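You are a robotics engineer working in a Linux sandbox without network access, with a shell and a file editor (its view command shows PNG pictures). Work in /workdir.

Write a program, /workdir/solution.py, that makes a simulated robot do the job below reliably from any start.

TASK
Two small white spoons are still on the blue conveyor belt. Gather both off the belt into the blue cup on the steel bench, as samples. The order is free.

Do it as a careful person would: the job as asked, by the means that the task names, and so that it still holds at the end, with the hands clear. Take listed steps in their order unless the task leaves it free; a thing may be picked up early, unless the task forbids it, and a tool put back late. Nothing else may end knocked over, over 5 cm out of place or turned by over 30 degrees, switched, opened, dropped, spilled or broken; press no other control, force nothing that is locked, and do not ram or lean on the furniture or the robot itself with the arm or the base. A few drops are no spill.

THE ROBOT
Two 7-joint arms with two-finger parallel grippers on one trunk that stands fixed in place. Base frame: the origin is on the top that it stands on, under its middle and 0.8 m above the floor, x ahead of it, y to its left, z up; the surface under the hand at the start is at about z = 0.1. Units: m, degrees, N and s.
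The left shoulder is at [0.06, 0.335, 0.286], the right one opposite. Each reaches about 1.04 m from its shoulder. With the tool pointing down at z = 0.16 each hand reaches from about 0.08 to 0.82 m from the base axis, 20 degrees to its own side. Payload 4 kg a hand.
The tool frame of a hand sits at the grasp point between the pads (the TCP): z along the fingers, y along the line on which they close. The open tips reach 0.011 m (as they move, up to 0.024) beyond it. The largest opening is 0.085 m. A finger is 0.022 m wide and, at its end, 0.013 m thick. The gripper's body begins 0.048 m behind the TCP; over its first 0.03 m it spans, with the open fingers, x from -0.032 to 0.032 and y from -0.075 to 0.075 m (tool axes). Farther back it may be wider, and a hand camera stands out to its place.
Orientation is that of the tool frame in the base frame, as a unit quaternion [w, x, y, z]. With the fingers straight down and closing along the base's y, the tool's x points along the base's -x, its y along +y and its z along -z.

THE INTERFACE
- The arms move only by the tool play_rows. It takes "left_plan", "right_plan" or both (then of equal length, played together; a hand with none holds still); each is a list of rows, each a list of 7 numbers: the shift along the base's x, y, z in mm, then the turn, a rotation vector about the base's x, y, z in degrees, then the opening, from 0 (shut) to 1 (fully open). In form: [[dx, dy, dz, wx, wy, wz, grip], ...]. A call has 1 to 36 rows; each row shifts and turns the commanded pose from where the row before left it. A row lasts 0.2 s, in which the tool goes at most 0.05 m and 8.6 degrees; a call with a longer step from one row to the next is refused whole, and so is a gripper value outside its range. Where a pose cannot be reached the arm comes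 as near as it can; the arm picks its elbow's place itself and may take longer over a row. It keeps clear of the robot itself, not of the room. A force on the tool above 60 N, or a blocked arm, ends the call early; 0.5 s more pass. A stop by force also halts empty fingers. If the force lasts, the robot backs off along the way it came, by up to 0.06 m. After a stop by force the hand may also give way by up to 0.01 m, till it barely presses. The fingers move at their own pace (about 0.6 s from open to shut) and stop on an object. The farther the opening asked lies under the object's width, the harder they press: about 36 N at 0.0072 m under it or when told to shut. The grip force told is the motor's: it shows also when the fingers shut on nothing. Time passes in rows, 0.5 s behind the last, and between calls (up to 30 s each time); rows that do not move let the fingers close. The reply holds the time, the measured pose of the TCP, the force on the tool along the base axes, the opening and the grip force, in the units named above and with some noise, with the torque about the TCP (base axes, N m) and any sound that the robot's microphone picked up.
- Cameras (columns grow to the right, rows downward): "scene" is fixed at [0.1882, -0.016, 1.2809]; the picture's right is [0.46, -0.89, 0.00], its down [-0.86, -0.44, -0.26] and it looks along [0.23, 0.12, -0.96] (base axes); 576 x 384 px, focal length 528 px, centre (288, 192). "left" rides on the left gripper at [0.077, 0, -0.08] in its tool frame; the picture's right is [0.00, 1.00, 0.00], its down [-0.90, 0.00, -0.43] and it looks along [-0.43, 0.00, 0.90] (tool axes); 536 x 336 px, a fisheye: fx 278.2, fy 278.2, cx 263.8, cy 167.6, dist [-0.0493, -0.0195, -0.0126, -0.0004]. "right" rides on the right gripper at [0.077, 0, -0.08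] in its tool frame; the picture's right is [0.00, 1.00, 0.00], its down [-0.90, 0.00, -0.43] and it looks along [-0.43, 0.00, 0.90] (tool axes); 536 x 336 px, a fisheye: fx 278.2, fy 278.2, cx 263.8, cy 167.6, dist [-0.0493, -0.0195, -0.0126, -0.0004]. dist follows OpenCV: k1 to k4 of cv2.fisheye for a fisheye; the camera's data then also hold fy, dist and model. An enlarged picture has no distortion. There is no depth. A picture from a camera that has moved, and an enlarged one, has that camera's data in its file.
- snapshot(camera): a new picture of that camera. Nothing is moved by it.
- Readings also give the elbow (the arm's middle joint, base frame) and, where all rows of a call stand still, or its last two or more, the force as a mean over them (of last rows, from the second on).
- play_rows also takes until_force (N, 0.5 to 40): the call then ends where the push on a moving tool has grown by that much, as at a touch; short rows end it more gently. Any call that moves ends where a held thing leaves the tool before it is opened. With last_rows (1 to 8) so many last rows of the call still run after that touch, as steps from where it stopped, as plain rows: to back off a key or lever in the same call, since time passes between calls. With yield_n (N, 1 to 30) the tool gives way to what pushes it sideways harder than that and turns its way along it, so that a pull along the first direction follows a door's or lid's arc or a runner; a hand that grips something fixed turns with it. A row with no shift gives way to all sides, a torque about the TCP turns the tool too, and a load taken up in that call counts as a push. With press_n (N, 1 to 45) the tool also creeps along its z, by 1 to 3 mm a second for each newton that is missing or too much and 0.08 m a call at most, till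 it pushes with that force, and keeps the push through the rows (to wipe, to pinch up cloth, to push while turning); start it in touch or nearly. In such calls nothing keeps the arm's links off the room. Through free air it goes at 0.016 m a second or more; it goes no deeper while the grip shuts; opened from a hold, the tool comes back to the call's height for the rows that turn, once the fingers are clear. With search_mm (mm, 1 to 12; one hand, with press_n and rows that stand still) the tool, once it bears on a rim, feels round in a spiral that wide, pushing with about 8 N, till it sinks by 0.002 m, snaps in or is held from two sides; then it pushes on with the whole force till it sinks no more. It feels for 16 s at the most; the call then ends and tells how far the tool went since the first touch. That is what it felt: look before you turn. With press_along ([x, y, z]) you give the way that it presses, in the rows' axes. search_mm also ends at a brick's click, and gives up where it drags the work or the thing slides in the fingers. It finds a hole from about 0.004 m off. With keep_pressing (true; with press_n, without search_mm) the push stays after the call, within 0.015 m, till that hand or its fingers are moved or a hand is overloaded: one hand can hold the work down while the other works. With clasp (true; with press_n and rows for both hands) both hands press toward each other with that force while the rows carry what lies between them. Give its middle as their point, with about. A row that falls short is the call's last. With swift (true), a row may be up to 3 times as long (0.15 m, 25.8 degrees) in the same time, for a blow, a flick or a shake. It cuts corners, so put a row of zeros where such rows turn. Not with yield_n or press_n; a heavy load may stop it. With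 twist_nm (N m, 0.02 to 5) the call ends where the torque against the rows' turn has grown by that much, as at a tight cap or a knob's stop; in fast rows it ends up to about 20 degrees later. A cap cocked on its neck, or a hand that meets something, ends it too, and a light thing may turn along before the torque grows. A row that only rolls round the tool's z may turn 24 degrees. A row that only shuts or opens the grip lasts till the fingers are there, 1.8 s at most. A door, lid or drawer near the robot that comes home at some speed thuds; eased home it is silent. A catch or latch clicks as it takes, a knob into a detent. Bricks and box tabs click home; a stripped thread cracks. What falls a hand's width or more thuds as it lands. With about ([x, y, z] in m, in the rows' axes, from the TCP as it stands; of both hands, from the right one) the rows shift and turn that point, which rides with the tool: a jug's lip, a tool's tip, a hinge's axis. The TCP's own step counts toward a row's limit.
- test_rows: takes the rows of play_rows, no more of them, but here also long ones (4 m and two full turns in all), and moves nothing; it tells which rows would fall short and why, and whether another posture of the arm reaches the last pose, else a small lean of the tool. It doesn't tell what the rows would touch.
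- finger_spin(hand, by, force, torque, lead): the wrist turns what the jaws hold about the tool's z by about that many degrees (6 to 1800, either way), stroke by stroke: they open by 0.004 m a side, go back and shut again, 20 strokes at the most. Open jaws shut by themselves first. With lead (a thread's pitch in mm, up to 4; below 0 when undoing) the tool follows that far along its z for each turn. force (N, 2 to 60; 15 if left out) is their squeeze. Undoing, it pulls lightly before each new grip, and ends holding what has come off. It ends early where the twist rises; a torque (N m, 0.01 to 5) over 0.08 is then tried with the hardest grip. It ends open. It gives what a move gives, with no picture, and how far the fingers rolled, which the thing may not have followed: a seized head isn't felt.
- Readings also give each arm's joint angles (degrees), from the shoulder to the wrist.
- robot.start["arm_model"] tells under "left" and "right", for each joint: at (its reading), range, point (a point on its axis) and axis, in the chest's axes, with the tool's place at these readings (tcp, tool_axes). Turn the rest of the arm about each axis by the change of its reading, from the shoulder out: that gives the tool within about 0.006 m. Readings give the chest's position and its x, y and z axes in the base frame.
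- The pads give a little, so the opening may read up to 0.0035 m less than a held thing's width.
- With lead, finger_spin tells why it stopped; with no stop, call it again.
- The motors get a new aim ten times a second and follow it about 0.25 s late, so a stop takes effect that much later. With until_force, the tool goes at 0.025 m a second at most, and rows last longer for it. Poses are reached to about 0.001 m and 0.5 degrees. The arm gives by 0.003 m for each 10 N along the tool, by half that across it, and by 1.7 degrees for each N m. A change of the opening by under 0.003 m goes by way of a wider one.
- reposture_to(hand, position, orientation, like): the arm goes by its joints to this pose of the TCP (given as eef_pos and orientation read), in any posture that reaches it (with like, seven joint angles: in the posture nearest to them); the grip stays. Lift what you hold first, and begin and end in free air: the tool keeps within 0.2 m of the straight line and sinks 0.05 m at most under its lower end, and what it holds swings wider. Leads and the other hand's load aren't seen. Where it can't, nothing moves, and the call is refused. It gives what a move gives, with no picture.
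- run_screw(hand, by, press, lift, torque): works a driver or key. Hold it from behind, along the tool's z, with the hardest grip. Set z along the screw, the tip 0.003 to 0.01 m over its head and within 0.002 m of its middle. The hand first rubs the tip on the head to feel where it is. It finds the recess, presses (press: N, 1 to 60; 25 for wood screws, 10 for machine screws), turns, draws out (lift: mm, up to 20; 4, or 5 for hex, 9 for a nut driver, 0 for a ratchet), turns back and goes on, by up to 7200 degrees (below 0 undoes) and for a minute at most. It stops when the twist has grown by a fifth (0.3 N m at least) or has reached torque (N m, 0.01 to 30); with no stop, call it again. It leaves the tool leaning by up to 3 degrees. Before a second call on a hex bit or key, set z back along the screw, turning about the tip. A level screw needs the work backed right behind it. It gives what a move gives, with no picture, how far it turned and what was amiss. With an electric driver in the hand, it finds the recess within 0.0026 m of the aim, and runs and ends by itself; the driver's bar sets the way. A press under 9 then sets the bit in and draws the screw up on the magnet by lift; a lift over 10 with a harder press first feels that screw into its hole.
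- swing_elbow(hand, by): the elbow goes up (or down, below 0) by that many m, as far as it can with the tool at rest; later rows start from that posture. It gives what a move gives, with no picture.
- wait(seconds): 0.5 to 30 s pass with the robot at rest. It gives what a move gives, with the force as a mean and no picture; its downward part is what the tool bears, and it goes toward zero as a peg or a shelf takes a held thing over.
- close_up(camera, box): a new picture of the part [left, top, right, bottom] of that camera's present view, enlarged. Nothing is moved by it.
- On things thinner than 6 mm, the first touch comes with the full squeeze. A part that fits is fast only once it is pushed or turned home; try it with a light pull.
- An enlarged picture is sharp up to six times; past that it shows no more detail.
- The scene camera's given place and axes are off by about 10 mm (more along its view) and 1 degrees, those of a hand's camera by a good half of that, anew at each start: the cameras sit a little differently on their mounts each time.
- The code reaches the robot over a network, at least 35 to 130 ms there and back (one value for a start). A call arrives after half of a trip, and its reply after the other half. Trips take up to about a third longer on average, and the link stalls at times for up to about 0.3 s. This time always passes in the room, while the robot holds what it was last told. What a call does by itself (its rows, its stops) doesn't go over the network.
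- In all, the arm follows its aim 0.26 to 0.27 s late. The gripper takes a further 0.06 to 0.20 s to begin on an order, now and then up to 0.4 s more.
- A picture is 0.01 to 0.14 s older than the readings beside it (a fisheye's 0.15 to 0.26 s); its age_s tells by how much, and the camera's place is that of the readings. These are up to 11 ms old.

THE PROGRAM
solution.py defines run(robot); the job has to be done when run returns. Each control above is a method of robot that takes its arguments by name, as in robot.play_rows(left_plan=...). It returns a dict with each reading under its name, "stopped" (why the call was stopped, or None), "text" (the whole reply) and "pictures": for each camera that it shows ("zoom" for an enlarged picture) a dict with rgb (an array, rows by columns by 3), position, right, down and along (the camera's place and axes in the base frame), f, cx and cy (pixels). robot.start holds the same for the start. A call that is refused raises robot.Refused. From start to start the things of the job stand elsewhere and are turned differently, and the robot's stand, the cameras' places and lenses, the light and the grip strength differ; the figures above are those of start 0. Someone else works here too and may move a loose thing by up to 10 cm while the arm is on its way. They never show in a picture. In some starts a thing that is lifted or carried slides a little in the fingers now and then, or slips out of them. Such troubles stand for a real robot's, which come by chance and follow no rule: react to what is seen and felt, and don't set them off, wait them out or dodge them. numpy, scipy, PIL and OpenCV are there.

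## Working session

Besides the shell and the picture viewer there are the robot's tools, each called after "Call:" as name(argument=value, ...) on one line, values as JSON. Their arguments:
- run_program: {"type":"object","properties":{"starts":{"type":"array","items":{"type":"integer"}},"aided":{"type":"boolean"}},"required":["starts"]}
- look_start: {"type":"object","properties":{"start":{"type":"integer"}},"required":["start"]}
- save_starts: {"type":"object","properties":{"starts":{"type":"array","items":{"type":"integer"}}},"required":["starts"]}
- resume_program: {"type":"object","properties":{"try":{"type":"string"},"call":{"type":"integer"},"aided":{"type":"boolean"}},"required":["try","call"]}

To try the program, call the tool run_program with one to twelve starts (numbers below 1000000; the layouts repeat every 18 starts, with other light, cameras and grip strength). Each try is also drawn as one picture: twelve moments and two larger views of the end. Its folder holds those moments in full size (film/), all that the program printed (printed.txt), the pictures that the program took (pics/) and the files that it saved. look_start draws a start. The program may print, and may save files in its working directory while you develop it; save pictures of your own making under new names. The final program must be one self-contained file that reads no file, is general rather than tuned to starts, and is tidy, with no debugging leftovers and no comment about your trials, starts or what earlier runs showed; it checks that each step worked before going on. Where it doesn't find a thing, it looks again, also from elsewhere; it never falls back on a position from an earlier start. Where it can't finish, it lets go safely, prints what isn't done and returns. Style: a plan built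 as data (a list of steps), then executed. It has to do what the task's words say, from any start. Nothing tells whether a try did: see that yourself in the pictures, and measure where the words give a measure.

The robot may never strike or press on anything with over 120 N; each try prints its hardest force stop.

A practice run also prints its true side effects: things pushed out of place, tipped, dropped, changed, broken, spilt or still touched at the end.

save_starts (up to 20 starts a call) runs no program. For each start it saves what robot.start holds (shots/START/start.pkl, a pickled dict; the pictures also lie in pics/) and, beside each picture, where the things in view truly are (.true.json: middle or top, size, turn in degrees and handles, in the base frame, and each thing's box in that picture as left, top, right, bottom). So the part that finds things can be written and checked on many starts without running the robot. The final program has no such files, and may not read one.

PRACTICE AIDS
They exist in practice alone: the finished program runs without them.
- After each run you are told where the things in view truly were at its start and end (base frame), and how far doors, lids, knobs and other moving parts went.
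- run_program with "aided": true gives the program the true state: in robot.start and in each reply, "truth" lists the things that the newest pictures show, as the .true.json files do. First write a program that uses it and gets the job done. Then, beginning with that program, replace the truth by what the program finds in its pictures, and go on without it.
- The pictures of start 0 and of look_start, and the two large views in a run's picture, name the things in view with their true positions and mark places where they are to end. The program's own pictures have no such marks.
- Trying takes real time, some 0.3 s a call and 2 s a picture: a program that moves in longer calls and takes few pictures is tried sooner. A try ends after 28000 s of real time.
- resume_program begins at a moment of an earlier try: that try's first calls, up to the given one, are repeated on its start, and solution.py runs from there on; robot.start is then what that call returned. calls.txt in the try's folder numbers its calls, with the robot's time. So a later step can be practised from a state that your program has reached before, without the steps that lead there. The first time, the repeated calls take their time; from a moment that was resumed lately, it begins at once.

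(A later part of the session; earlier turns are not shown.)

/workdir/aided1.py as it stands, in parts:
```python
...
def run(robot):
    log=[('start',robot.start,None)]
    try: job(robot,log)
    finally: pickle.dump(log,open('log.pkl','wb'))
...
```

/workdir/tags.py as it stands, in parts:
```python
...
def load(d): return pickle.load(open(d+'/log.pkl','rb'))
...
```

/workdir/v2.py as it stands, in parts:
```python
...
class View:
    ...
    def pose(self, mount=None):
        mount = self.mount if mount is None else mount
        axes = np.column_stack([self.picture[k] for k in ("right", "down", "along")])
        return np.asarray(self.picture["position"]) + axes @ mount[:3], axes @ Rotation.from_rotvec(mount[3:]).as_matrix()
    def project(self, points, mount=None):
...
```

View /workdir/m.png

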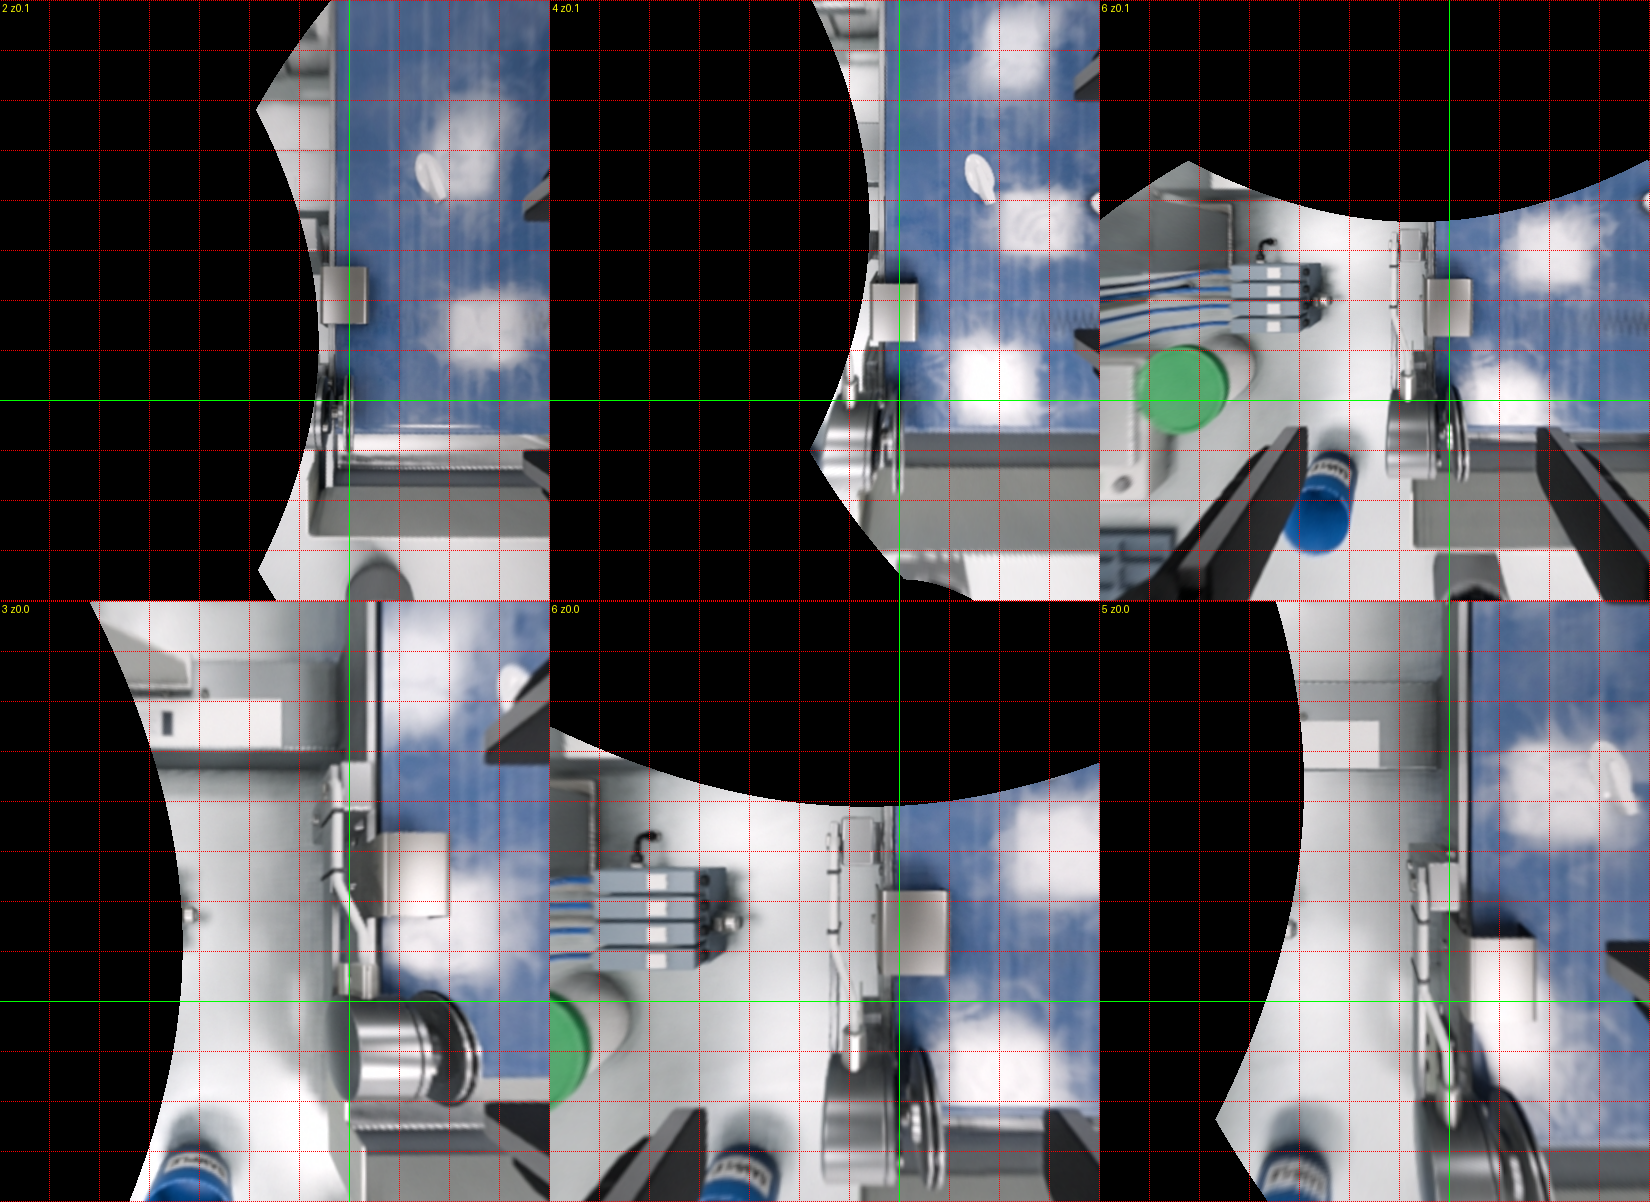

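```bash
cd /workdir; cat > part_vision.py <<'EOF'
"""Gather the two white spoons from the conveyor belt into the blue cup.

The right hand does the work. Lengths are in metres and angles in degrees, in the base frame.
"""
from collections import namedtuple
from itertools import product

import cv2
import numpy as np
from scipy.optimize import least_squares
from scipy.spatial.transform import Rotation

SPOON_COUNT = 2
BELT_Z = 0.1
BENCH_Z = 0.0
CUP_HEIGHT, CUP_RADIUS, CUP_FOOT_RADIUS = 0.055, 0.0415, 0.032
OUTLINE_HEIGHT = {True: 0.007, False: 0.002}  # of a spoon over what it lies on, by "face up"

Spoon = namedtuple("Spoon", "xy yaw surface face_up score scale")  # yaw: from the stub to the bowl
Belt = namedtuple("Belt", "near left right")


# ---------------------------------------------------------------- geometry

def unit(angle):
    return np.array([np.cos(np.radians(angle)), np.sin(np.radians(angle))])


def bearing(vector):
    return np.degrees(np.arctan2(vector[1], vector[0]))


def turned(points, angle):
    c, s = unit(angle)
    return np.asarray(points) @ np.array([[c, s], [-s, c]])


def wrap(angle):
    return (angle + 180) % 360 - 180


def distance(a, b):
    return np.linalg.norm(np.subtract(a, b), axis=-1)


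def grid(low, high, step):
    return np.stack(np.meshgrid(*(np.arange(a, b, step) for a, b in zip(low, high)), indexing="ij"), -1)


def at_height(xy, z):
    xy = np.asarray(xy, float)
    return np.concatenate([xy, np.full((*xy.shape[:-1], 1), z)], -1)


def spoon_outline():
    """Points and outward normals round a spoon whose bowl points along +x."""
    a = np.radians(np.linspace(-146, 146, 60))
    bowl = np.column_stack([5 + 21 * np.cos(a), 13 * np.sin(a)])
    side = np.linspace([-14.5, 7], [-25, 4.7], 8)
    end = np.linspace([-26, 3], [-26, -3], 5)
    points = np.vstack([bowl, side, end, side[::-1] * [1, -1]]) / 1000
    along = np.roll(points, -1, 0) - np.roll(points, 1, 0)
    return points, turned(along, -90) / np.linalg.norm(along, axis=1)[:, None]


OUTLINE, NORMALS = spoon_outline()


# ---------------------------------------------------------------- seeing

class View:
    """A picture, with its camera's pose corrected by the mount's shift and rotation vector."""

    def __init__(self, picture, mount=np.zeros(6)):
        self.picture, self.mount = picture, mount
        self.rgb = np.asarray(picture["rgb"], np.float32)
        self.axes = np.column_stack([picture[name] for name in ("right", "down", "along")])

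    @property
    def origin(self):
        return self.picture["position"] + self.axes @ self.mount[:3]

    def project(self, points):
        lens = self.picture
        local = (points - self.origin) @ self.axes @ Rotation.from_rotvec(self.mount[3:]).as_matrix()
        off_axis = np.hypot(local[..., 0], local[..., 1]) + 1e-12
        angle = np.arctan2(off_axis, local[..., 2])
        if lens.get("model") == "fisheye":
            radius = angle * np.polyval([*lens["dist"][::-1], 1], angle ** 2)
        else:
            radius = np.tan(angle)
        stretch = np.where(angle < 1.05, radius, 99) / off_axis
        return local[..., :2] * stretch[..., None] * [lens["f"], lens.get("fy", lens["f"])] + [lens["cx"], lens["cy"]]

    def sample(self, xy, z):
        """The colours at a 2-D array of places on the level z, and which of them are in the picture."""
        pixels = self.project(at_height(xy, z)).astype(np.float32) - 0.5
        seen = ((pixels >= 0) & (pixels <= np.array(self.rgb.shape[1::-1]) - 1)).all(-1)
        return cv2.remap(self.rgb, pixels, None, cv2.INTER_LINEAR, borderMode=cv2.BORDER_REPLICATE), seen


def blueness(rgb):
    return (rgb[..., 2] - rgb[..., 0]) / (rgb[..., 2] + rgb[..., 0] + 30)


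def peaks(scores, places, least, spacing, most=6):
    """Indices of the best scores that lie apart from each other."""
    scores = scores.copy()
    for _ in range(most):
        index = np.unravel_index(scores.argmax(), scores.shape)
        if scores[index] < least:
            return
        yield index
        scores[distance(places, places[index]) < spacing] = -1


def edge_offsets(slopes, offsets):
    """Where the edge lies on each profile across an outline, and how far to trust it."""
    slopes = slopes * np.exp(-(offsets / offsets[-1]) ** 2 / 2)
    weights = slopes ** 4 + 1e-20
    strength = slopes.max(1)
    return weights @ offsets / weights.sum(1), np.minimum(1, strength / (np.median(strength) + 1e-6))


def fit_spoon(view, xy, yaw, surface, score):
    """Fit the outline closely. Face up, the ribbed stub is darker than the bowl."""
    scale, face_up = 1.0, True
    for reach in (0.004, 0.003, 0.002):
        z = surface + OUTLINE_HEIGHT[face_up]
        points, normals = turned(OUTLINE, yaw), turned(NORMALS, yaw)
        offsets = np.linspace(-reach, reach, 33)
        rgb, seen = view.sample(xy + scale * points[:, None] + offsets[:, None] * normals[:, None], z)
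        miss, trust = edge_offsets(np.abs(np.gradient(cv2.blur(rgb[..., 0], (3, 1)), axis=1)), offsets)
        effect = np.column_stack([normals, (turned(points, 90) * normals).sum(1), (points * normals).sum(1)])
        change = least_squares(lambda q: trust * seen.all(1) * (effect @ q - miss) / 0.0005,
                               np.zeros(4), loss="soft_l1").x
        xy, yaw, scale = xy + change[:2], yaw + np.degrees(change[2]), np.clip(scale + change[3], 0.8, 1.2)
        stub, bowl = (view.sample(xy + scale * turned(grid(low, high, 0.0005), yaw), z)[0][..., 0]
                      for low, high in (((-0.0235, -0.003), (-0.016, 0.003)), ((-0.008, -0.007), (0.018, 0.007))))
        if reach > 0.002:
            face_up = bool(np.percentile(stub, 25) < 0.87 * np.median(bowl))
    return Spoon(xy, yaw, surface, face_up, score, scale)


def find_spoons(view, low, high, surface, least=0.75):
    """Spoons on a level surface, by the direction of the edges along their outline; the best first."""
    step, half, yaws = 0.001, 29, np.arange(0, 360, 10)
    places = grid(low, high, step)
    rgb, seen = view.sample(places, surface + 0.004)
    red = cv2.GaussianBlur(rgb[..., 0], (0, 0), 0.7)
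    slope = (cv2.Sobel(red, -1, 0, 1) + 1j * cv2.Sobel(red, -1, 1, 0)) / 8
    edges = slope ** 2 / (np.abs(slope) ** 2 + 3 ** 2) * seen
    scores = []
    for yaw in yaws:
        kernel = np.zeros((2 * half + 1, 2 * half + 1), complex)
        cells = np.round(turned(OUTLINE, yaw) / step).astype(int) + half
        np.add.at(kernel, tuple(cells.T), (turned(NORMALS, yaw) @ [1, 1j]) ** 2 / len(cells))
        scores.append(sum(cv2.filter2D(part(edges).astype(np.float32), -1, part(kernel), borderType=cv2.BORDER_CONSTANT)
                          for part in (np.real, np.imag)))
    best, turn = np.max(scores, 0), np.argmax(scores, 0)
    return [fit_spoon(view, places[i], yaws[turn[i]], surface, best[i]) for i in peaks(best, places, least, 0.02)]


def fit_cup(view, xy):
    """Fit the rim where the wall does not show beyond it. Gives its middle and the share of it that fits."""
    normals = unit(np.arange(0, 360, 4)).T
    shrink = 1 - CUP_HEIGHT / (view.origin[2] - BENCH_Z)
    for reach in (0.02, 0.01, 0.005):
        foot = (view.origin[:2] - xy) * (1 - shrink)
        outer = normals[normals @ foot + CUP_FOOT_RADIUS * shrink < CUP_RADIUS]
        offsets = np.linspace(-reach, reach, 41)
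        rgb, seen = view.sample(xy + (CUP_RADIUS + offsets[:, None]) * outer[:, None], BENCH_Z + CUP_HEIGHT)
        blue = cv2.blur(blueness(rgb), (3, 1))
        miss, trust = edge_offsets(np.maximum(0, -np.gradient(blue, axis=1)), offsets)
        trust = trust * seen.all(1) * (blue.max(1) - blue[:, -1] > 0.15)
        fit = least_squares(lambda q: np.append(trust * (outer @ q[:2] + q[2] - miss), 3 * q[2]) / 0.001,
                            np.zeros(3), loss="cauchy")
        xy = xy + fit.x[:2]
    return xy, np.mean((trust > 0) & (np.abs(outer @ fit.x[:2] + fit.x[2] - miss) < 0.002))


def find_cups(view, low, high, least=0.35):
    """Vivid blue discs of the cup's size, as (middle, share of the rim that fits); the best first."""
    step = 0.003
    places = grid(low, high, step)
    rgb, seen = view.sample(places, BENCH_Z + CUP_HEIGHT)
    blue = (np.clip((blueness(rgb) - 0.15) / 0.25, 0, 1) * seen).astype(np.float32)
    radius = distance(grid((-0.063, -0.063), (0.064, 0.064), step), 0)
    disc, ring = radius < CUP_RADIUS - 0.003, np.abs(radius - CUP_RADIUS - 0.014) < 0.007
    scores = cv2.filter2D(blue, -1, disc / disc.sum() - ring / ring.sum(), borderType=cv2.BORDER_CONSTANT)
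    return [(*fit_cup(view, places[i]),scores[i]) for i in peaks(scores, places, least, 0.06)]


def white_in_cup(view, xy):
    """How many spoons' worth of white shows in the cup, seen from above."""
    step = 0.001
    places = grid(xy - CUP_RADIUS, xy + CUP_RADIUS, step)
    rgb, seen = view.sample(places, BENCH_Z + 0.01)
    inside = seen & (distance(places, xy) < CUP_RADIUS - 0.002)
    return np.sum(inside & (blueness(rgb) < 0.15)) * step ** 2 / cv2.contourArea(OUTLINE.astype(np.float32))


def longest_run(flags):
    edges = np.flatnonzero(np.diff(np.concatenate([[0], flags, [0]]))).reshape(-1, 2)
    return max(edges, key=lambda run: run[1] - run[0], default=(0, 0))


def find_belt(views):
    """The wide blue band that runs away from the robot, or None."""
    step = 0.002
    places = grid((0.1, -1.0), (0.9, 0.8), step)
    blue, seen = np.zeros((2, *places.shape[:2]))
    for view in views:
        rgb, shown = view.sample(places, BELT_Z)
        shown &= rgb.max(-1) > 70
        blue += shown & (blueness(rgb) > 0.1)
        seen += shown
    ahead = places[:, 0, 0] > 0.5
    first, last = longest_run(blue[ahead].sum(0) > 0.4 * seen[ahead].sum(0) + 10)
    if not 0.2 < (last - first) * step < 0.5:
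        return None
    near = longest_run(blue[:, first:last].sum(1) > 0.35 * seen[:, first:last].sum(1))[0]
    return Belt(places[near, 0, 0], places[0, last - 1, 1] + step / 2, places[0, first, 1] - step / 2)


def calibrate(sightings):
    """The hand camera's mount error that best explains (spoon number, view, spoon) sightings on the belt."""
    ends = np.array([[-0.026, 0], [0.026, 0]])
    firsts = list({number: (number, spoon) for number, _, spoon in reversed(sightings)}.values())
    slots = {number: 6 + 3 * i for i, (number, _) in enumerate(firsts)}
    marks = []
    for number, view, spoon in sightings:
        z = spoon.surface + OUTLINE_HEIGHT[spoon.face_up]
        pixels = view.project(at_height(spoon.xy + spoon.scale * turned(ends, spoon.yaw), z))
        marks.append((slots[number], View(view.picture), z, pixels))

    def misses(q):
        out = [q[:6] / [0.004, 0.004, 0.008, 0.01, 0.01, 0.01]]
        for i, view, z, pixels in marks:
            view.mount = q[:6]
            out.append((view.project(at_height(q[i:i + 2] + turned(ends, np.degrees(q[i + 2])), z)) - pixels).ravel())
        return np.concatenate(out)

    guess = np.concatenate([np.zeros(6), *([*spoon.xy, np.radians(spoon.yaw)] for _, spoon in firsts)])
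    return least_squares(misses, guess, loss="soft_l1", x_scale=0.005).x[:6]
EOF
cat > t5.py <<'EOF'
from part_vision import *; from tags import *; import pickle,json,time
np.set_printoptions(precision=4,suppress=True,linewidth=200)
for s in range(18):
    st=pickle.load(open(f'shots/{s}/start.pkl','rb')); T={t['name']:t for c in ('scene','left','right') for t in json.load(open(f'shots/{s}/pics/000_{c}.true.json'))['things']}
    W=np.array(T['measuring wheel']['centre']); cup=np.array(T['sample cup']['centre'][:2])
    V={c:View(p) for c,p in st['pictures'].items()}
    b=find_belt(V.values()); b2=find_belt([V['right']])
    f=lambda b:None if b is None else np.round(np.array(b)-W[[0,1,1]],3)
    print(s,f(b),f(b2),[(int(distance(c,cup)*1000),round(float(q),2),round(float(sc),2)) for c,q,sc in find_cups(V['scene'],(-0.2,-0.8),(0.8,0.8))])
mounts=pickle.load(open('mounts.pkl','rb'))
for s in range(6):
    L=load(f'runs/008_start{s}'); T={t['name']:t for t in L[0][1]['truth']}
    W=np.array(T['measuring wheel']['centre']); cup=np.array(T['sample cup']['centre'][:2])
    print(s,'belt',f(find_belt([View(pic(e),mounts[s]) for e in L if e[0]=='survey'])))
    for e in L:
        if e[0] in('scene',) : print('  scene',[(int(distance(c,cup)*1000),round(float(q),2),round(float(sc),2)) for c,q,sc in find_cups(View(pic(e)),(-0.2,-0.8),(0.8,0.8))]) if e is L[1] else 0
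        if e[0] in('cupfar','cup','in','check'):
            v=View(pic(e),mounts[s]); print('  ',e[0],round(v.origin[2],2),[(np.round((c-cup)*1000).tolist(),round(float(q),2),round(float(sc),2)) for c,q,sc in find_cups(v,cup-0.2,cup+0.2,0.2)[:2]], round(white_in_cup(v,cup),2) if e[0] in('check',) else '')
EOF
python t5.py
```

```text
0 [-0.061  0.021 -0.335] [-0.035  0.011 -0.335] [(26, 0.89, 0.71)]
1 [-0.043  0.015 -0.343] [-0.043  0.017 -0.343] [(28, 0.96, 0.96)]
2 [-0.035  0.027 -0.315] [-0.011  0.015 -0.339] [(19, 0.95, 0.84)]
3 [-0.035  0.017 -0.335] [-0.031  0.019 -0.327] [(26, 0.94, 0.82)]
4 [-0.077  0.021 -0.337] [-0.035  0.019 -0.337] [(22, 0.99, 0.93)]
5 [-0.039  0.011 -0.345] [-0.041  0.007 -0.345] [(12, 1.0, 0.88), (409, 0.23, 0.35)]
6 [-0.063  0.005 -0.331] [-0.029  0.007 -0.331] [(19, 1.0, 0.95)]
7 [-0.033  0.021 -0.331] [-0.037  0.017 -0.331] [(15, 1.0, 0.87)]
8 [-0.035  0.033 -0.313] [-0.035  0.003 -0.341] [(18, 0.99, 0.96)]
9 [-0.043  0.007 -0.337] [-0.029 -0.077 -0.339] [(19, 1.0, 0.93)]
10 [-0.055  0.009 -0.341] [ 0.023 -0.103 -0.341] [(19, 1.0, 0.68)]
11 [-0.047  0.011 -0.341] [-0.033  0.005 -0.339] [(5, 0.99, 0.69)]
12 [-0.035  0.015 -0.333] [-0.037  0.021 -0.329] [(17, 1.0, 1.0)]
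13 [-0.033  0.017 -0.329] None [(8, 1.0, 0.78)]
14 [-0.049  0.007 -0.343] [-0.037 -0.085 -0.343] [(16, 1.0, 0.99)]
15 [-0.065  0.013 -0.335] [-0.021  0.001 -0.345] [(2, 1.0, 0.59)]
16 [-0.033  0.005 -0.343] [-0.033 -0.079 -0.341] [(17, 1.0, 0.97)]
17 [-0.037  0.011 -0.321] [ 0.273  0.011 -0.335] [(21, 1.0, 0.84)]
0 belt [ 0.053  0.009 -0.333]
  scene [(26, 0.89, 0.72)]
   cupfar 0.36 [([-0.0, -1.0], 1.0, 0.91)] 
   cup 0.29 [([1.0, 1.0], 1.0, 0.99)] 
   cup 0.21 [([1.0, 1.0], 0.63, 0.75), ([-7.0, -74.0], 0.27, 0.27)] 
   cup 0.17 [([1.0, 2.0], 0.76, 0.58), ([6.0, -70.0], 0.23, 0.29)] 
   in 0.15 [([1.0, 2.0], 0.74, 0.53), ([-6.0, -72.0], 0.11, 0.2)] 
   check 0.29 [([-1.0, -1.0], 1.0, 0.82)] 0.92
1 belt [-0.027  0.009 -0.335]
  scene [(28, 0.97, 0.96)]
   cupfar 0.35 [([-4.0, -3.0], 1.0, 0.98)] 
2 belt [-0.023  0.007 -0.333]
  scene [(19, 0.96, 0.81)]
   cupfar 0.35 [([-0.0, -0.0], 1.0, 0.97)] 
   cup 0.28 [([-0.0, 1.0], 1.0, 1.0)] 
   cup 0.2 [([1.0, 2.0], 0.7, 0.89), ([0.0, -129.0], 0.39, 0.4)] 
   cup 0.16 [([1.0, 2.0], 0.75, 0.6), ([2.0, -64.0], 0.09, 0.27)] 
   in 0.14 [([1.0, 2.0], 0.74, 0.54), ([2.0, -70.0], 0.0, 0.25)] 
   check 0.28 [([1.0, 1.0], 1.0, 0.83), ([-141.0, -181.0], 0.16, 0.25)] 0.92
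   cup 0.28 [([0.0, 2.0], 1.0, 0.85), ([109.0, -172.0], 0.33, 0.2)] 
   cup 0.2 [([1.0, 1.0], 0.9, 0.84)] 
   cup 0.17 [([1.0, 2.0], 0.74, 0.69)] 
   in 0.14 [([0.0, 2.0], 0.7, 0.57)] 
   check 0.28 [([-2.0, -1.0], 1.0, 0.74), ([-134.0, -171.0], 0.09, 0.25)] 1.46
3 belt [-0.029  0.013 -0.335]
  scene [(26, 0.94, 0.83)]
   cupfar 0.36 [([-2.0, 0.0], 1.0, 0.93), ([171.0, -186.0], 0.27, 0.37)] 
   cup 0.29 [([-2.0, -0.0], 1.0, 0.76)] 
4 belt [-0.027  0.015 -0.335]
  scene [(22, 0.99, 0.96)]
   cupfar 0.35 [([-1.0, 0.0], 1.0, 0.86), ([139.0, -187.0], 0.16, 0.3)] 
   cup 0.28 [([-1.0, 0.0], 1.0, 0.93)] 
   cup 0.2 [([-0.0, 1.0], 0.67, 0.82)] 
   cup 0.16 [([0.0, 1.0], 0.75, 0.61)] 
   in 0.14 [([1.0, 2.0], 0.71, 0.59)] 
   check 0.28 [([-1.0, 0.0], 1.0, 0.85), ([149.0, -203.0], 0.11, 0.21)] 0.88
   cup 0.28 [([-1.0, 0.0], 1.0, 0.8)] 
   cup 0.2 [([-0.0, 1.0], 0.73, 0.72)] 
   cup 0.17 [([1.0, 1.0], 0.63, 0.49)] 
   in 0.14 [([0.0, 1.0], 0.75, 0.42)] 
   check 0.28 [([-1.0, 0.0], 1.0, 0.73), ([150.0, -207.0], 0.09, 0.21)] 1.6
5 belt [-0.025  0.009 -0.337]
  scene [(12, 1.0, 0.7)]
   cupfar 0.36 [([1.0, 0.0], 1.0, 0.75)] 
   cup 0.28 [([1.0, -1.0], 0.97, 0.78)] 
   cup 0.2 [([0.0, -1.0], 0.63, 0.68)] 
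   cup 0.17 [([1.0, -0.0], 0.75, 0.57)] 
   in 0.14 [([-0.0, -0.0], 0.73, 0.58)] 
   check 0.28 [([1.0, -1.0], 1.0, 0.83)] 0.88
   cup 0.29 [([0.0, -2.0], 1.0, 0.71)] 
   cup 0.21 [([0.0, -1.0], 0.71, 0.66)] 
   cup 0.17 [([0.0, -2.0], 0.64, 0.48)] 
   in 0.14 [([0.0, -1.0], 0.74, 0.41)] 
   check 0.28 [([1.0, -2.0], 1.0, 0.75)] 1.43
```

```bash
cd /workdir; sed -i 's/return \[(\*fit_cup(view, places\[i\]),scores\[i\]) for/return [fit_cup(view, places[i]) for/' part_vision.py; cat > part_arm.py <<'EOF'


# ---------------------------------------------------------------- moving

SHOULDER = {"left": np.array([0.06, 0.335]), "right": np.array([0.06, -0.335])}
FULL_OPENING = 0.085
CAMERA_OFFSET = 0.077
WRIST_LIMIT = 165
POINTING_DOWN = Rotation.from_euler("y", 180, degrees=True)


def pose(xy, z, yaw, lean=(0, 0)):
    """A tool pose. The camera is opposite the yaw; the fingers lean from plumb along the vector lean."""
    return np.array([*xy, z, yaw, *lean], float)


def rotation(p):
    return (Rotation.from_rotvec([p[5], -p[4], 0], degrees=True)
            * Rotation.from_euler("z", p[3], degrees=True) * POINTING_DOWN)


def raised(p, height):
    return p + [0, 0, height, 0, 0, 0]


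def tip_reach(width):
    """How far the fingertips stand beyond the tool's grasp point at this opening."""
    return np.interp(width, [0, 0.04, 0.061, 0.068, 0.085], [0.024, 0.0225, 0.0192, 0.017, 0.011])


class Arm:
    """Keeps track of the commanded pose of one hand and turns waypoints into rows."""

    def __init__(self, robot, side):
        self.robot, self.side, self.reply = robot, side, robot.start
        self.opening = FULL_OPENING
        self.pose = self.measured(0)

    def reading(self, name):
        return self.reply[f"{self.side}_{name}"]

    @property
    def width(self):
        return self.reading("width")

    def measured(self, near_yaw):
        w, x, y, z = self.reading("orientation")
        actual = Rotation.from_quat([x, y, z, w])
        fingers = actual.apply([0, 0, 1])
        lean = unit(bearing(fingers)) * np.degrees(np.arccos(np.clip(-fingers[2], -1, 1)))
        ahead = (rotation(pose((0, 0), 0, 0, lean)) * POINTING_DOWN.inv()).inv() * actual
        yaw = near_yaw + wrap(bearing(ahead.apply([-1, 0, 0])) - near_yaw)
        return np.array([*self.reading("eef_pos"), yaw, *lean])

    def azimuth(self, p):
        return bearing(p[:2] - SHOULDER[self.side])

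    def wrist_angle(self, p):
        """About what the last joint would read at pose p."""
        return self.reading("joint angles")[6] + p[3] - self.pose[3] - self.azimuth(p) + self.azimuth(self.pose)

    def unwound(self, p):
        """The pose p with the whole turns of yaw that keep the wrist in its range."""
        wrist = self.wrist_angle(p)
        return p + [0, 0, 0, wrap(wrist) - wrist, 0, 0]

    def rows(self, waypoints, step, turn):
        poses = [self.pose]
        for goal in waypoints:
            change = goal - poses[-1]
            count = max(1, np.linalg.norm(change[:3]) / step, np.linalg.norm(change[3:]) / turn)
            poses += list(np.linspace(poses[-1], goal, int(np.ceil(count)) + 1)[1:])
        return [[*(1000 * (b - a)[:3]).tolist(), *(rotation(b) * rotation(a).inv()).as_rotvec(degrees=True).tolist(),
                 float(self.opening / FULL_OPENING)] for a, b in zip(poses, poses[1:])]

    def can_reach(self, waypoints):
        if any(abs(self.wrist_angle(p)) > WRIST_LIMIT for p in waypoints[-1:]):
            return False
        try:
            reply = self.robot.test_rows(**{f"{self.side}_plan": self.rows(waypoints, 0.15, 40)})
        except self.robot.Refused:
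            return False
        return "every row is in reach" in reply["text"]

    def move(self, waypoints, opening=None, step=0.045, **options):
        """Go through the waypoints and come to rest. Tells whether the hand got to the last one."""
        if opening is not None:
            self.opening = min(opening, FULL_OPENING)
        start, goal = self.pose, waypoints[-1]
        rows = self.rows([*waypoints, goal, goal], step, 8)
        for first in range(0, len(rows), 36):
            self.reply = self.robot.play_rows(**{f"{self.side}_plan": rows[first:first + 36]}, **options)
            if self.reply["stopped"]:
                break
        actual = self.measured((start[3] + goal[3]) / 2)
        miss = distance(actual[:3], goal[:3]), distance(actual[3:], goal[3:])
        self.pose = actual if self.reply["stopped"] or miss[0] > 0.003 or miss[1] > 2 else goal
        return not self.reply["stopped"] and miss[0] < 0.008 and miss[1] < 5

    def feel(self, goal, force=3, step=0.004):
        """Go slowly toward the goal. Tells whether the hand met something on the way."""
        self.move([goal], step=step, until_force=force)
        return bool(self.reply["stopped"])

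    def grip(self, opening):
        self.move([self.pose], opening)
EOF
cat > exp_body.py <<'EOF'
import pickle
np.set_printoptions(precision=4,suppress=True,linewidth=200)
def things(r,n): return [t for t in r['truth'] if t['name']==n]
def run(robot):
    log=[('start',robot.start,None)]
    try: job(robot,log)
    finally: pickle.dump(log,open('log.pkl','wb'))
def job(robot,log):
    L=Arm(robot,'left'); A=Arm(robot,'right')
    p=pose(SHOULDER['left']+0.38*unit(50),0.42,50-L.azimuth(L.pose)); L.move([pose(L.pose[:2],0.42,0),p])
    W=np.array(things(robot.start,'measuring wheel')[0]['centre'][:2])
    def snap(tag):
        r=robot.snapshot(camera='right'); log.append((tag,r,A.reply)); return r
    def go(p,**k):
        p=A.unwound(p); A.move([pose(A.pose[:2],max(A.pose[2],0.2),A.pose[3],A.pose[4:]),pose(p[:2],max(p[2],0.2),p[3],p[4:]),p],**k)
    def look(xy,z,tag,yaw=None):
        yaw=A.azimuth(xy)-120 if yaw is None else yaw
        go(pose(xy+0.06*unit(yaw),z,yaw),opening=0.085); r=snap(tag)
        c=things(r,'plastic spoon')
        if not c: return None
        t=min(c,key=lambda t:distance(t['centre'][:2],xy)); return t
    def show(t): return t and (t['centre'],t['yaw'],t['tilt'])
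    def best(xy,yaws): return min(yaws,key=lambda y:abs(wrap(A.wrist_angle(pose(xy,0,y))-70)))
    def grasp(t,kind):
        c=np.array(t['centre'][:2]); s=t['centre'][2]-0.003; u=unit(t['yaw'])
        b,w,yaws=(c+0.005*u,0.043,[t['yaw'],t['yaw']+180]) if kind=='side' else (c-(0.007 if t['tilt']>90 else 0)*u,0.061 if t['tilt']>90 else 0.066,[t['yaw']+90,t['yaw']-90])
        y=best(b,yaws); go(pose(b,s+tip_reach(w)+0.015,y),opening=w); snap('hover')
        A.feel(raised(A.pose,-0.025),step=0.002); z=A.pose[2]
        dn=kind=='long' and t['tilt']>90
        A.move([pose(b,z+(0.007 if dn else 0.0015 if kind=='side' else 0.005),A.pose[3],2.5*u if dn else (0,0))]); A.grip(0); w0=A.width
        A.move([raised(A.pose,0.03)],step=0.01)
        print(' grasp',kind,show(t),'touch',round(z-s-tip_reach(w),4),'w',w0,A.width); return A.width>0.004
    def drag(t,d,lean=0,force=3):
        c=np.array(t['centre'][:2]); s=t['centre'][2]-0.003; u=unit(t['yaw']); ln=-lean*unit(d)
        y=best(c,[d,d+180]) if lean==0 else d+180
        p=A.unwound(pose(c+0.003*u,s+0.004,y,ln)); p[:3]-=0.024*rotation(p).apply([0,0,1])
        go(raised(p,0.018),opening=0); A.feel(raised(A.pose,-0.03),force,step=0.002); z=A.pose[2]-p[2]; f=A.reading('force')
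        A.move([raised(A.pose,-0.001)]); f2=A.reading('force')
        A.move([A.pose+[*(0.06*unit(d)),0,0,0,0]],step=0.008); f3=A.reading('force'); A.move([raised(A.pose,0.03)],step=0.01)
        t2=look(c+0.04*unit(d),s+0.11 if s>0.05 else 0.19,'dragged')
        print(' drag',show(t),d,lean,'touch',round(z,4),f,f2,f3,'->',t2 and (np.round(turned(np.subtract(t2['centre'],t['centre'])[:2],-d),3),t2['yaw'],t2['tilt'])); return t2
    for k,t in enumerate(sorted(things(robot.start,'plastic spoon'),key=lambda t:t['tilt'])):
        t=look(np.array(t['centre'][:2]),0.21,'nadir')
        t=drag(t,bearing(W+[0.15,-0.2]-t['centre'][:2]) )
        if k==0:
            for i in range(2):
                grasp(t,'long'); A.move([raised(A.pose,-0.027)],step=0.01); A.grip(0.07); t=look(np.array(t['centre'][:2]),0.21,'nadir')
        for i in range(3):
            if grasp(t,'long' if t['tilt']>90 else 'side'): break
            t=look(np.array(t['centre'][:2]),0.21,'nadir')
        y=A.pose[3]; way=[pose(A.pose[:2],0.195,y),pose(W+[0.2,-0.05],0.195,y),pose(W+[0.2,0.11],0.195,y)]
        tgt=W+[[0.06,0.11],[-0.08,0.14]][k]
        way.append(pose(tgt+[0.07,0],0.195,y))
        rows=A.rows(way,0.045,8); rows+=[[-45,0,0,0,0,0,0.8]]*3+[[0,0,0,0,0,0,0.8]]
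        A.reply=robot.play_rows(right_plan=rows); A.pose=A.measured(y); A.opening=0.085
        look(tgt+[0.05,0.05],0.26,'search',-90); look(tgt+[-0.08,0],0.26,'search',-45); t=look(tgt,0.2,'search',-90); print('dropped',show(t),np.array(t['centre'][:2])-W)
        t=look(np.array(t['centre'][:2]),0.19,'benchnadir',-90)
        t=drag(t,160 if k==0 else 120,20 if k==0 else 0)
        if k==0: t=drag(t,170,0)
        t=look(np.array(t['centre'][:2]),0.12,'benchnadir',-45)
        for i in range(3):
            ok=grasp(t,'long' if t['tilt']>90 else 'side')
            if ok and i: break
            A.move([raised(A.pose,-0.027)],step=0.01); A.grip(0.06); t=look(np.array(t['centre'][:2]),0.12,'benchnadir',-45)
        cup=np.array(things(robot.start,'sample cup')[0]['centre'][:2]); go(pose(cup,0.075,A.azimuth(cup)-90)); A.grip(A.width+0.007); look(cup,0.2,'check')
EOF
cat part_vision.py part_arm.py exp_body.py > solution.py
```

```text
(no output)
```

Call:
run_program(starts=[1,5,12], aided=true)

```text
start 1: the program ran to its end; ended at 262 s after 156 calls; force stops 6, the hardest at 67 N; side effects: sample cup was pushed out of place; picture: runs/010_start1/film.png
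truly, at the start (base frame, m): plastic spoon middle [0.588, -0.038, 0.103], turned 22.0 degrees; sample cup middle [0.139, 0.003, 0.028], turned 12.0 degrees; plastic spoon middle [0.522, -0.039, 0.103], turned -87.0 degrees; encoder arm middle [0.381, 0.081, 0.129], turned to -0.0 degrees (shut 0.0, open 100.0); measuring wheel middle [0.365, 0.044, 0.132], turned to -0.0 degrees (shut 0.0, open 360.0); tub lid middle [0.35, 0.355, 0.056], turned -90.0 degrees; catch tray middle [0.304, -0.121, 0.025], turned -90.0 degrees; pressure knob middle [0.55, 0.484, 0.232], turned to 180.0 degrees (shut 0.0, open 180.0); batch tub middle [0.35, 0.355, 0.029], turned -90.0 degrees; scorched spoon middle [0.379, -0.395, 0.007], turned -93.0 degrees; air shut-off valve middle [0.55, 0.55, 0.231], turned to 90.0 degrees (shut 0.0, open 90.0); inspection dish middle [0.345, -0.425, 0.008], turned -90.0 degrees; sensor cable middle [0.692, -0.453, 0.14]; scorched spoon middle [0.314, -0.456, 0.007], turned 86.0 degrees
truly, at the end (base frame, m): plastic spoon middle [0.481, 0.179, 0.003], turned -1.0 degrees; sample cup middle [0.164, -0.043, 0.028], turned 18.0 degrees; plastic spoon middle [0.288, 0.09, 0.003], turned 18.0 degrees; measuring wheel middle [0.365, 0.044, 0.132], turned to -0.0 degrees (shut 0.0, open 360.0); encoder arm middle [0.381, 0.081, 0.129], turned to -0.0 degrees (shut 0.0, open 100.0); catch tray middle [0.304, -0.121, 0.025], turned -90.0 degrees; air shut-off valve middle [0.55, 0.55, 0.231], turned to 90.0 degrees (shut 0.0, open 90.0); pressure knob middle [0.55, 0.484, 0.232], turned to 180.0 degrees (shut 0.0, open 180.0); spray bottle trigger middle [0.568, 0.734, 0.225], turned to -0.0 degrees (shut 0.0, open 20.0); pre-inked stamp middle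 [0.34, 0.7, 0.038], turned -90.0 degrees; bench scale middle [0.28, 0.5, 0.021], turned -90.0 degrees; marker pen middle [0.39, 0.62, 0.009], turned -10.0 degrees; batch card middle [0.23, 0.675, 0.001], turned -86.0 degrees; tare key middle [0.212, 0.457, 0.036], slid to -0.0 (shut 0.0, open 0.002); spray bottle middle [0.58, 0.7, 0.135], turned -70.0 degrees; scrap cup middle [0.225, -0.435, 0.028], turned -90.0 degrees
truly, parts that move: encoder arm turns from 0 (shut) to 100 (open) degrees: -0 at the start, -0.1 to -0 on the way, -0 at the end; measuring wheel turns from 0 (shut) to 360 (open) degrees: -0 at the start, -0 to -0 on the way, -0 at the end; pressure knob turns from 0 (shut) to 180 (open) degrees: 180 at the start, 180 to 180 on the way, 180 at the end; air shut-off valve turns from 0 (shut) to 90 (open) degrees: 90 at the start, 90 to 90 on the way, 90 at the end; spray bottle trigger turns from 0 (shut) to 20 (open) degrees: -0 at the start, -0 to -0 on the way, -0 at the end; tare key slides from 0 (shut) to 2 (open) mm: -0 at the start, -0 to -0 on the way, -0 at the end; front pusher slides from 0 (shut) to 60 (open) mm: 0 at the start, 0 to 0 on the way, 0 at the end
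 drag ([0.522, -0.039, 0.103], -87.0, 0) -93.4238712449307 0 touch -0.0041 [-0.1, 0.1, 0.2] [1.2, 0.6, 2.6] [1.6, 1.4, 1.8] -> (array([-0.005,  0.066]), 22.0, 180)
 grasp long ([0.588, -0.038, 0.103], 22.0, 180) touch -0.0004 w 0.0378 0.0378
 grasp long ([0.589, -0.037, 0.103], 21.0, 180) touch -0.0006 w 0.038 0.038
 grasp long ([0.588, -0.037, 0.103], 21.0, 180) touch 0.0002 w 0.0378 0.0378
dropped ([0.463, 0.16, 0.003], 5.0, 180) [0.098 0.116]
 drag ([0.463, 0.16, 0.003], 5.0, 180) 160 20 touch 0.0057 [0.2, -0.8, 2.1] [1.1, 0.5, 1.9] [32.3, -2.9, -2.4] -> (array([0.024, 0.   ]), 1.0, 180)
 drag ([0.44, 0.168, 0.003], 1.0, 180) 170 0 touch 0.004 [0.3, -0.5, 1.2] [-0.5, -1.6, 4.0] [-0.1, -0.3, -0.3] -> (array([ 0.003, -0.   ]), 1.0, 180)
 grasp long ([0.437, 0.169, 0.003], 1.0, 180) touch -0.0001 w 0.0382 0.0382
 grasp long ([0.441, 0.167, 0.003], 1.0, 180) touch -0.0001 w 0.0375 0.0375
 drag ([0.425, -0.019, 0.103], -71.0, 0) -56.69771524668578 0 touch 0.0023 [-0.2, -0.1, 1.1] [0.2, 0.5, 2.0] [-0.9, 1.1, 3.6] -> (array([ 0.055, -0.002]), -71.0, 0)
 grasp side ([0.453, -0.066, 0.103], -71.0, 0) touch 0.0002 w 0.0253 0.0
 grasp side ([0.45, -0.071, 0.103], -76.0, 0) touch 0.0001 w 0.0254 0.0254
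dropped ([0.288, 0.09, 0.003], 18.0, 180) [-0.077  0.046]
 drag ([0.288, 0.09, 0.003], 18.0, 180) 120 0 touch 0.1207 [-0.3, -1.4, 2.3] [-1.1, -1.3, 3.6] [0.4, 0.7, 0.5] -> (array([0., 0.]), 18.0, 180)
 grasp long ([0.288, 0.09, 0.003], 18.0, 180) touch 0.095 w 0.0615 0.0326
 grasp long ([0.288, 0.09, 0.003], 18.0, 180) touch 0.1136 w 0.0 0.0
 grasp long ([0.288, 0.09, 0.003], 18.0, 180) touch 0.1233 w 0.0001 0.0001

start 5: the program ran to its end; ended at 241 s after 134 calls; force stops 1, the hardest at 67 N; side effects: none; picture: runs/010_start5/film.png
truly, at the start (base frame, m): plastic spoon middle [0.587, -0.388, 0.103], turned 22.0 degrees; sample cup middle [0.109, -0.061, 0.028], turned -7.0 degrees; plastic spoon middle [0.687, -0.468, 0.103], turned -14.0 degrees; pressure knob middle [0.55, 0.134, 0.232], turned to 180.0 degrees (shut 0.0, open 180.0); encoder arm middle [0.381, -0.269, 0.129], turned to -0.0 degrees (shut 0.0, open 100.0); measuring wheel middle [0.365, -0.306, 0.132], turned to -0.0 degrees (shut 0.0, open 360.0); tub lid middle [0.35, 0.005, 0.056], turned -90.0 degrees; air shut-off valve middle [0.55, 0.2, 0.231], turned to 90.0 degrees (shut 0.0, open 90.0); batch tub middle [0.35, 0.005, 0.029], turned -90.0 degrees; catch tray middle [0.304, -0.471, 0.025], turned -90.0 degrees; condensate cup middle [0.55, 0.139, 0.035], turned -90.0 degrees; valve cable middle [0.783, -0.02, 0.088]; air hose middle [0.821, -0.025, 0.151]; bench scale middle [0.28, 0.15, 0.021], turned -90.0 degrees; tare key middle [0.212, 0.107, 0.036], slid to -0.0 (shut 0.0, open 0.002); scorched spoon middle [0.379, -0.745, 0.007], turned -93.0 degrees
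truly, at the end (base frame, m): plastic spoon middle [0.112, -0.055, 0.007], turned 79.0 degrees; sample cup middle [0.109, -0.061, 0.028], turned -7.0 degrees; plastic spoon middle [0.107, -0.067, 0.014], turned -100.0 degrees; tub lid middle [0.35, 0.011, 0.056], turned -92.0 degrees; tare key middle [0.212, 0.107, 0.036], slid to -0.0 (shut 0.0, open 0.002); batch tub middle [0.35, 0.011, 0.029], turned -92.0 degrees; encoder arm middle [0.381, -0.269, 0.129], turned to -0.0 degrees (shut 0.0, open 100.0); measuring wheel middle [0.365, -0.306, 0.132], turned to -0.0 degrees (shut 0.0, open 360.0); bench scale middle [0.28, 0.15, 0.021], turned -90.0 degrees; sample tray middle [0.05, 0.15, 0.006], turned -90.0 degrees; spray bottle trigger middle [0.568, 0.384, 0.225], turned to -0.0 degrees (shut 0.0, open 20.0); catch tray middle [0.304, -0.471, 0.025], turned -90.0 degrees
truly, parts that move: pressure knob turns from 0 (shut) to 180 (open) degrees: 180 at the start, 180 to 180 on the way, 180 at the end; encoder arm turns from 0 (shut) to 100 (open) degrees: -0 at the start, -0 to -0 on the way, -0 at the end; measuring wheel turns from 0 (shut) to 360 (open) degrees: -0 at the start, -0 to -0 on the way, -0 at the end; air shut-off valve turns from 0 (shut) to 90 (open) degrees: 90 at the start, 90 to 90 on the way, 90 at the end; tare key slides from 0 (shut) to 2 (open) mm: -0 at the start, -0 to -0 on the way, -0 at the end; spray bottle trigger turns from 0 (shut) to 20 (open) degrees: -0 at the start, -0 to -0 on the way, -0 at the end; front pusher slides from 0 (shut) to 60 (open) mm: 0 at the start, 0 to 0 on the way, 0 at the end; rear pusher slides from 0 (shut) to 60 (open) mm: 0 at the start, 0 to 0 on the way, 0 at the end
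 drag ([0.687, -0.468, 0.103], -14.0, 0) -167.54175355999513 0 touch -0.0039 [-1.5, 0.1, 0.5] [-1.0, 0.4, 2.0] [1.2, 0.8, 2.6] -> (array([ 0.08, -0.1 ]), 22.0, 180)
 grasp long ([0.587, -0.388, 0.103], 22.0, 180) touch -0.0006 w 0.0376 0.0376
 grasp long ([0.587, -0.388, 0.103], 22.0, 180) touch 0.0002 w 0.0375 0.0375
 grasp long ([0.587, -0.388, 0.103], 22.0, 180) touch -0.0001 w 0.0375 0.0375
dropped ([0.531, -0.175, 0.003], 46.0, 180) [0.166 0.131]
 drag ([0.531, -0.175, 0.003], 46.0, 180) 160 20 touch 0.0044 [-0.6, 0.0, 1.4] [1.1, -0.1, 2.4] [3.9, -0.1, -1.7] -> (array([-0.001,  0.001]), 46.0, 180)
 drag ([0.532, -0.176, 0.003], 46.0, 180) 170 0 touch 0.0023 [0.3, 0.2, 0.7] [-0.9, -0.4, 2.6] [42.7, -3.5, -9.5] -> (array([ 0.024, -0.001]), 46.0, 180)
 grasp long ([0.509, -0.171, 0.003], 46.0, 180) touch -0.0001 w 0.0379 0.0379
 grasp long ([0.509, -0.17, 0.003], 46.0, 180) touch 0.0 w 0.0376 0.0376
 drag ([0.733, -0.408, 0.103], 30.0, 0) -155.79411495550366 0 touch 0.0022 [-0.2, 0.1, 0.5] [0.7, 1.1, 2.6] [0.5, 0.7, 4.3] -> (array([ 0.047, -0.001]), 31.0, 0)
 grasp side ([0.69, -0.426, 0.103], 31.0, 0) touch -0.0 w 0.0252 0.0252
dropped ([0.368, -0.113, 0.003], -132.0, 180) [0.003 0.193]
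 drag ([0.368, -0.113, 0.003], -132.0, 180) 120 0 touch 0.0021 [-0.5, -0.3, 2.0] [-0.6, -0.3, 2.1] [-0.8, 0.1, 0.6] -> (array([ 0.021, -0.001]), -130.0, 180)
 grasp long ([0.358, -0.094, 0.003], -130.0, 180) touch -0.0003 w 0.0381 0.0381
 grasp long ([0.358, -0.095, 0.003], -130.0, 180) touch -0.0001 w 0.0378 0.0378

start 12: the program ran to its end; ended at 249 s after 148 calls; force stops 0; side effects: encoder wheel was changed; picture: runs/010_start12/film.png
truly, at the start (base frame, m): plastic spoon middle [0.588, -0.038, 0.103], turned 22.0 degrees; sample cup middle [0.139, 0.14, 0.028], turned -63.0 degrees; plastic spoon middle [0.618, -0.211, 0.103], turned -156.0 degrees; encoder arm middle [0.381, 0.082, 0.129], turned to -0.0 degrees (shut 0.0, open 100.0); measuring wheel middle [0.365, 0.044, 0.132], turned to -0.0 degrees (shut 0.0, open 360.0); tub lid middle [0.35, 0.355, 0.056], turned -90.0 degrees; catch tray middle [0.304, -0.121, 0.025], turned -90.0 degrees; pressure knob middle [0.55, 0.484, 0.232], turned to 180.0 degrees (shut 0.0, open 180.0); batch tub middle [0.35, 0.355, 0.029], turned -90.0 degrees; scorched spoon middle [0.379, -0.395, 0.007], turned -93.0 degrees; inspection dish middle [0.345, -0.425, 0.008], turned -90.0 degrees; air shut-off valve middle [0.55, 0.55, 0.231], turned to 90.0 degrees (shut 0.0, open 90.0); sensor cable middle [0.692, -0.453, 0.14]; scorched spoon middle [0.314, -0.456, 0.007], turned 86.0 degrees; scrap cup middle [0.225, -0.435, 0.028], turned -90.0 degrees; main switch middle [0.371, -0.555, 0.082], turned to 90.0 degrees (shut 0.0, open 90.0)
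truly, at the end (base frame, m): plastic spoon middle [0.137, 0.14, 0.007], turned -6.0 degrees; sample cup middle [0.139, 0.139, 0.028], turned -62.0 degrees; plastic spoon middle [0.314, 0.119, 0.003], turned 76.0 degrees; measuring wheel middle [0.365, 0.044, 0.132], turned to 64.6 degrees (shut 0.0, open 360.0); encoder arm middle [0.381, 0.082, 0.129], turned to -0.0 degrees (shut 0.0, open 100.0); air shut-off valve middle [0.55, 0.55, 0.231], turned to 90.0 degrees (shut 0.0, open 90.0); catch tray middle [0.304, -0.121, 0.025], turned -90.0 degrees; tub lid middle [0.35, 0.355, 0.056], turned -90.0 degrees; pressure knob middle [0.55, 0.484, 0.232], turned to 180.0 degrees (shut 0.0, open 180.0); batch tub middle [0.35, 0.355, 0.029], turned -90.0 degrees; tare key middle [0.212, 0.457, 0.036], slid to -0.0 (shut 0.0, open 0.002); pre-inked stamp middle [0.34, 0.7, 0.038], turned -90.0 degrees; bench scale middle [0.28, 0.5, 0.021], turned -90.0 degrees; marker pen middle [0.39, 0.62, 0.009], turned -10.0 degrees; batch card middle [0.23, 0.675, 0.001], turned -86.0 degrees; spray bottle middle [0.58, 0.7, 0.135], turned -70.0 degrees
truly, parts that move: encoder arm turns from 0 (shut) to 100 (open) degrees: -0 at the start, -0 to 10 on the way, -0 at the end; measuring wheel turns from 0 (shut) to 360 (open) degrees: -0 at the start, -0 to 64.6 on the way, 64.6 at the end; pressure knob turns from 0 (shut) to 180 (open) degrees: 180 at the start, 180 to 180 on the way, 180 at the end; air shut-off valve turns from 0 (shut) to 90 (open) degrees: 90 at the start, 90 to 90 on the way, 90 at the end; main switch turns from 0 (shut) to 90 (open) degrees: 90 at the start, 90 to 90 on the way, 90 at the end; tare key slides from 0 (shut) to 2 (open) mm: -0 at the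 start, -0 to -0 on the way, -0 at the end; front pusher slides from 0 (shut) to 60 (open) mm: 0 at the start, 0 to 0 on the way, 0 at the end
 drag ([0.618, -0.211, 0.103], -156.0, 0) 151.89864869403823 0 touch 0.0023 [0.0, 0.1, 1.6] [0.1, -0.6, 1.8] [0.9, 0.0, 2.9] -> (array([ 0.049, -0.001]), -158.0, 0)
 grasp long ([0.575, -0.187, 0.103], -158.0, 0) touch -0.0002 w 0.0519 0.0519
 grasp long ([0.573, -0.186, 0.103], -158.0, 0) touch -0.0002 w 0.0517 0.0517
 grasp side ([0.572, -0.187, 0.103], -157.0, 0) touch 0.0002 w 0.0259 0.0259
dropped ([0.313, 0.119, 0.003], 77.0, 0) [-0.052  0.075]
 drag ([0.313, 0.119, 0.003], 77.0, 0) 160 20 touch 0.0032 [0.4, 0.1, 0.4] [0.2, -0.2, 3.2] [-0.4, 0.0, -0.2] -> (array([-0.001, -0.   ]), 76.0, 0)
 drag ([0.314, 0.119, 0.003], 76.0, 0) 170 0 touch 0.017 [-0.3, 1.4, 0.4] [-1.7, 0.9, 0.0] [0.2, 0.1, 0.8] -> (array([0., 0.]), 76.0, 0)
 grasp side ([0.314, 0.119, 0.003], 76.0, 0) touch 0.1622 w 0.0002 0.0002
 grasp side ([0.314, 0.119, 0.003], 76.0, 0) touch 0.0176 w 0.0002 0.0002
 grasp side ([0.314, 0.119, 0.003], 76.0, 0) touch 0.1472 w 0.0 0.0
 drag ([0.588, -0.038, 0.103], 22.0, 180) -121.74276115341887 0 touch 0.0021 [1.1, 1.2, 0.7] [0.2, 0.8, 2.4] [0.4, 1.5, 2.7] -> (array([0.044, 0.   ]), 26.0, 180)
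 grasp long ([0.565, -0.076, 0.103], 26.0, 180) touch -0.0005 w 0.0379 0.0379
dropped ([0.312, 0.182, 0.003], -20.0, 0) [-0.053  0.138]
 drag ([0.312, 0.182, 0.003], -20.0, 0) 120 0 touch 0.0024 [0.6, 0.3, 0.7] [0.9, -0.2, 3.3] [1.0, -0.9, 3.1] -> (array([0.052, 0.   ]), -16.0, 0)
 grasp side ([0.286, 0.227, 0.003], -16.0, 0) touch -0.0001 w 0.0247 0.0247
 grasp side ([0.286, 0.227, 0.003], -16.0, 0) touch 0.0003 w 0.0252 0.0252
```

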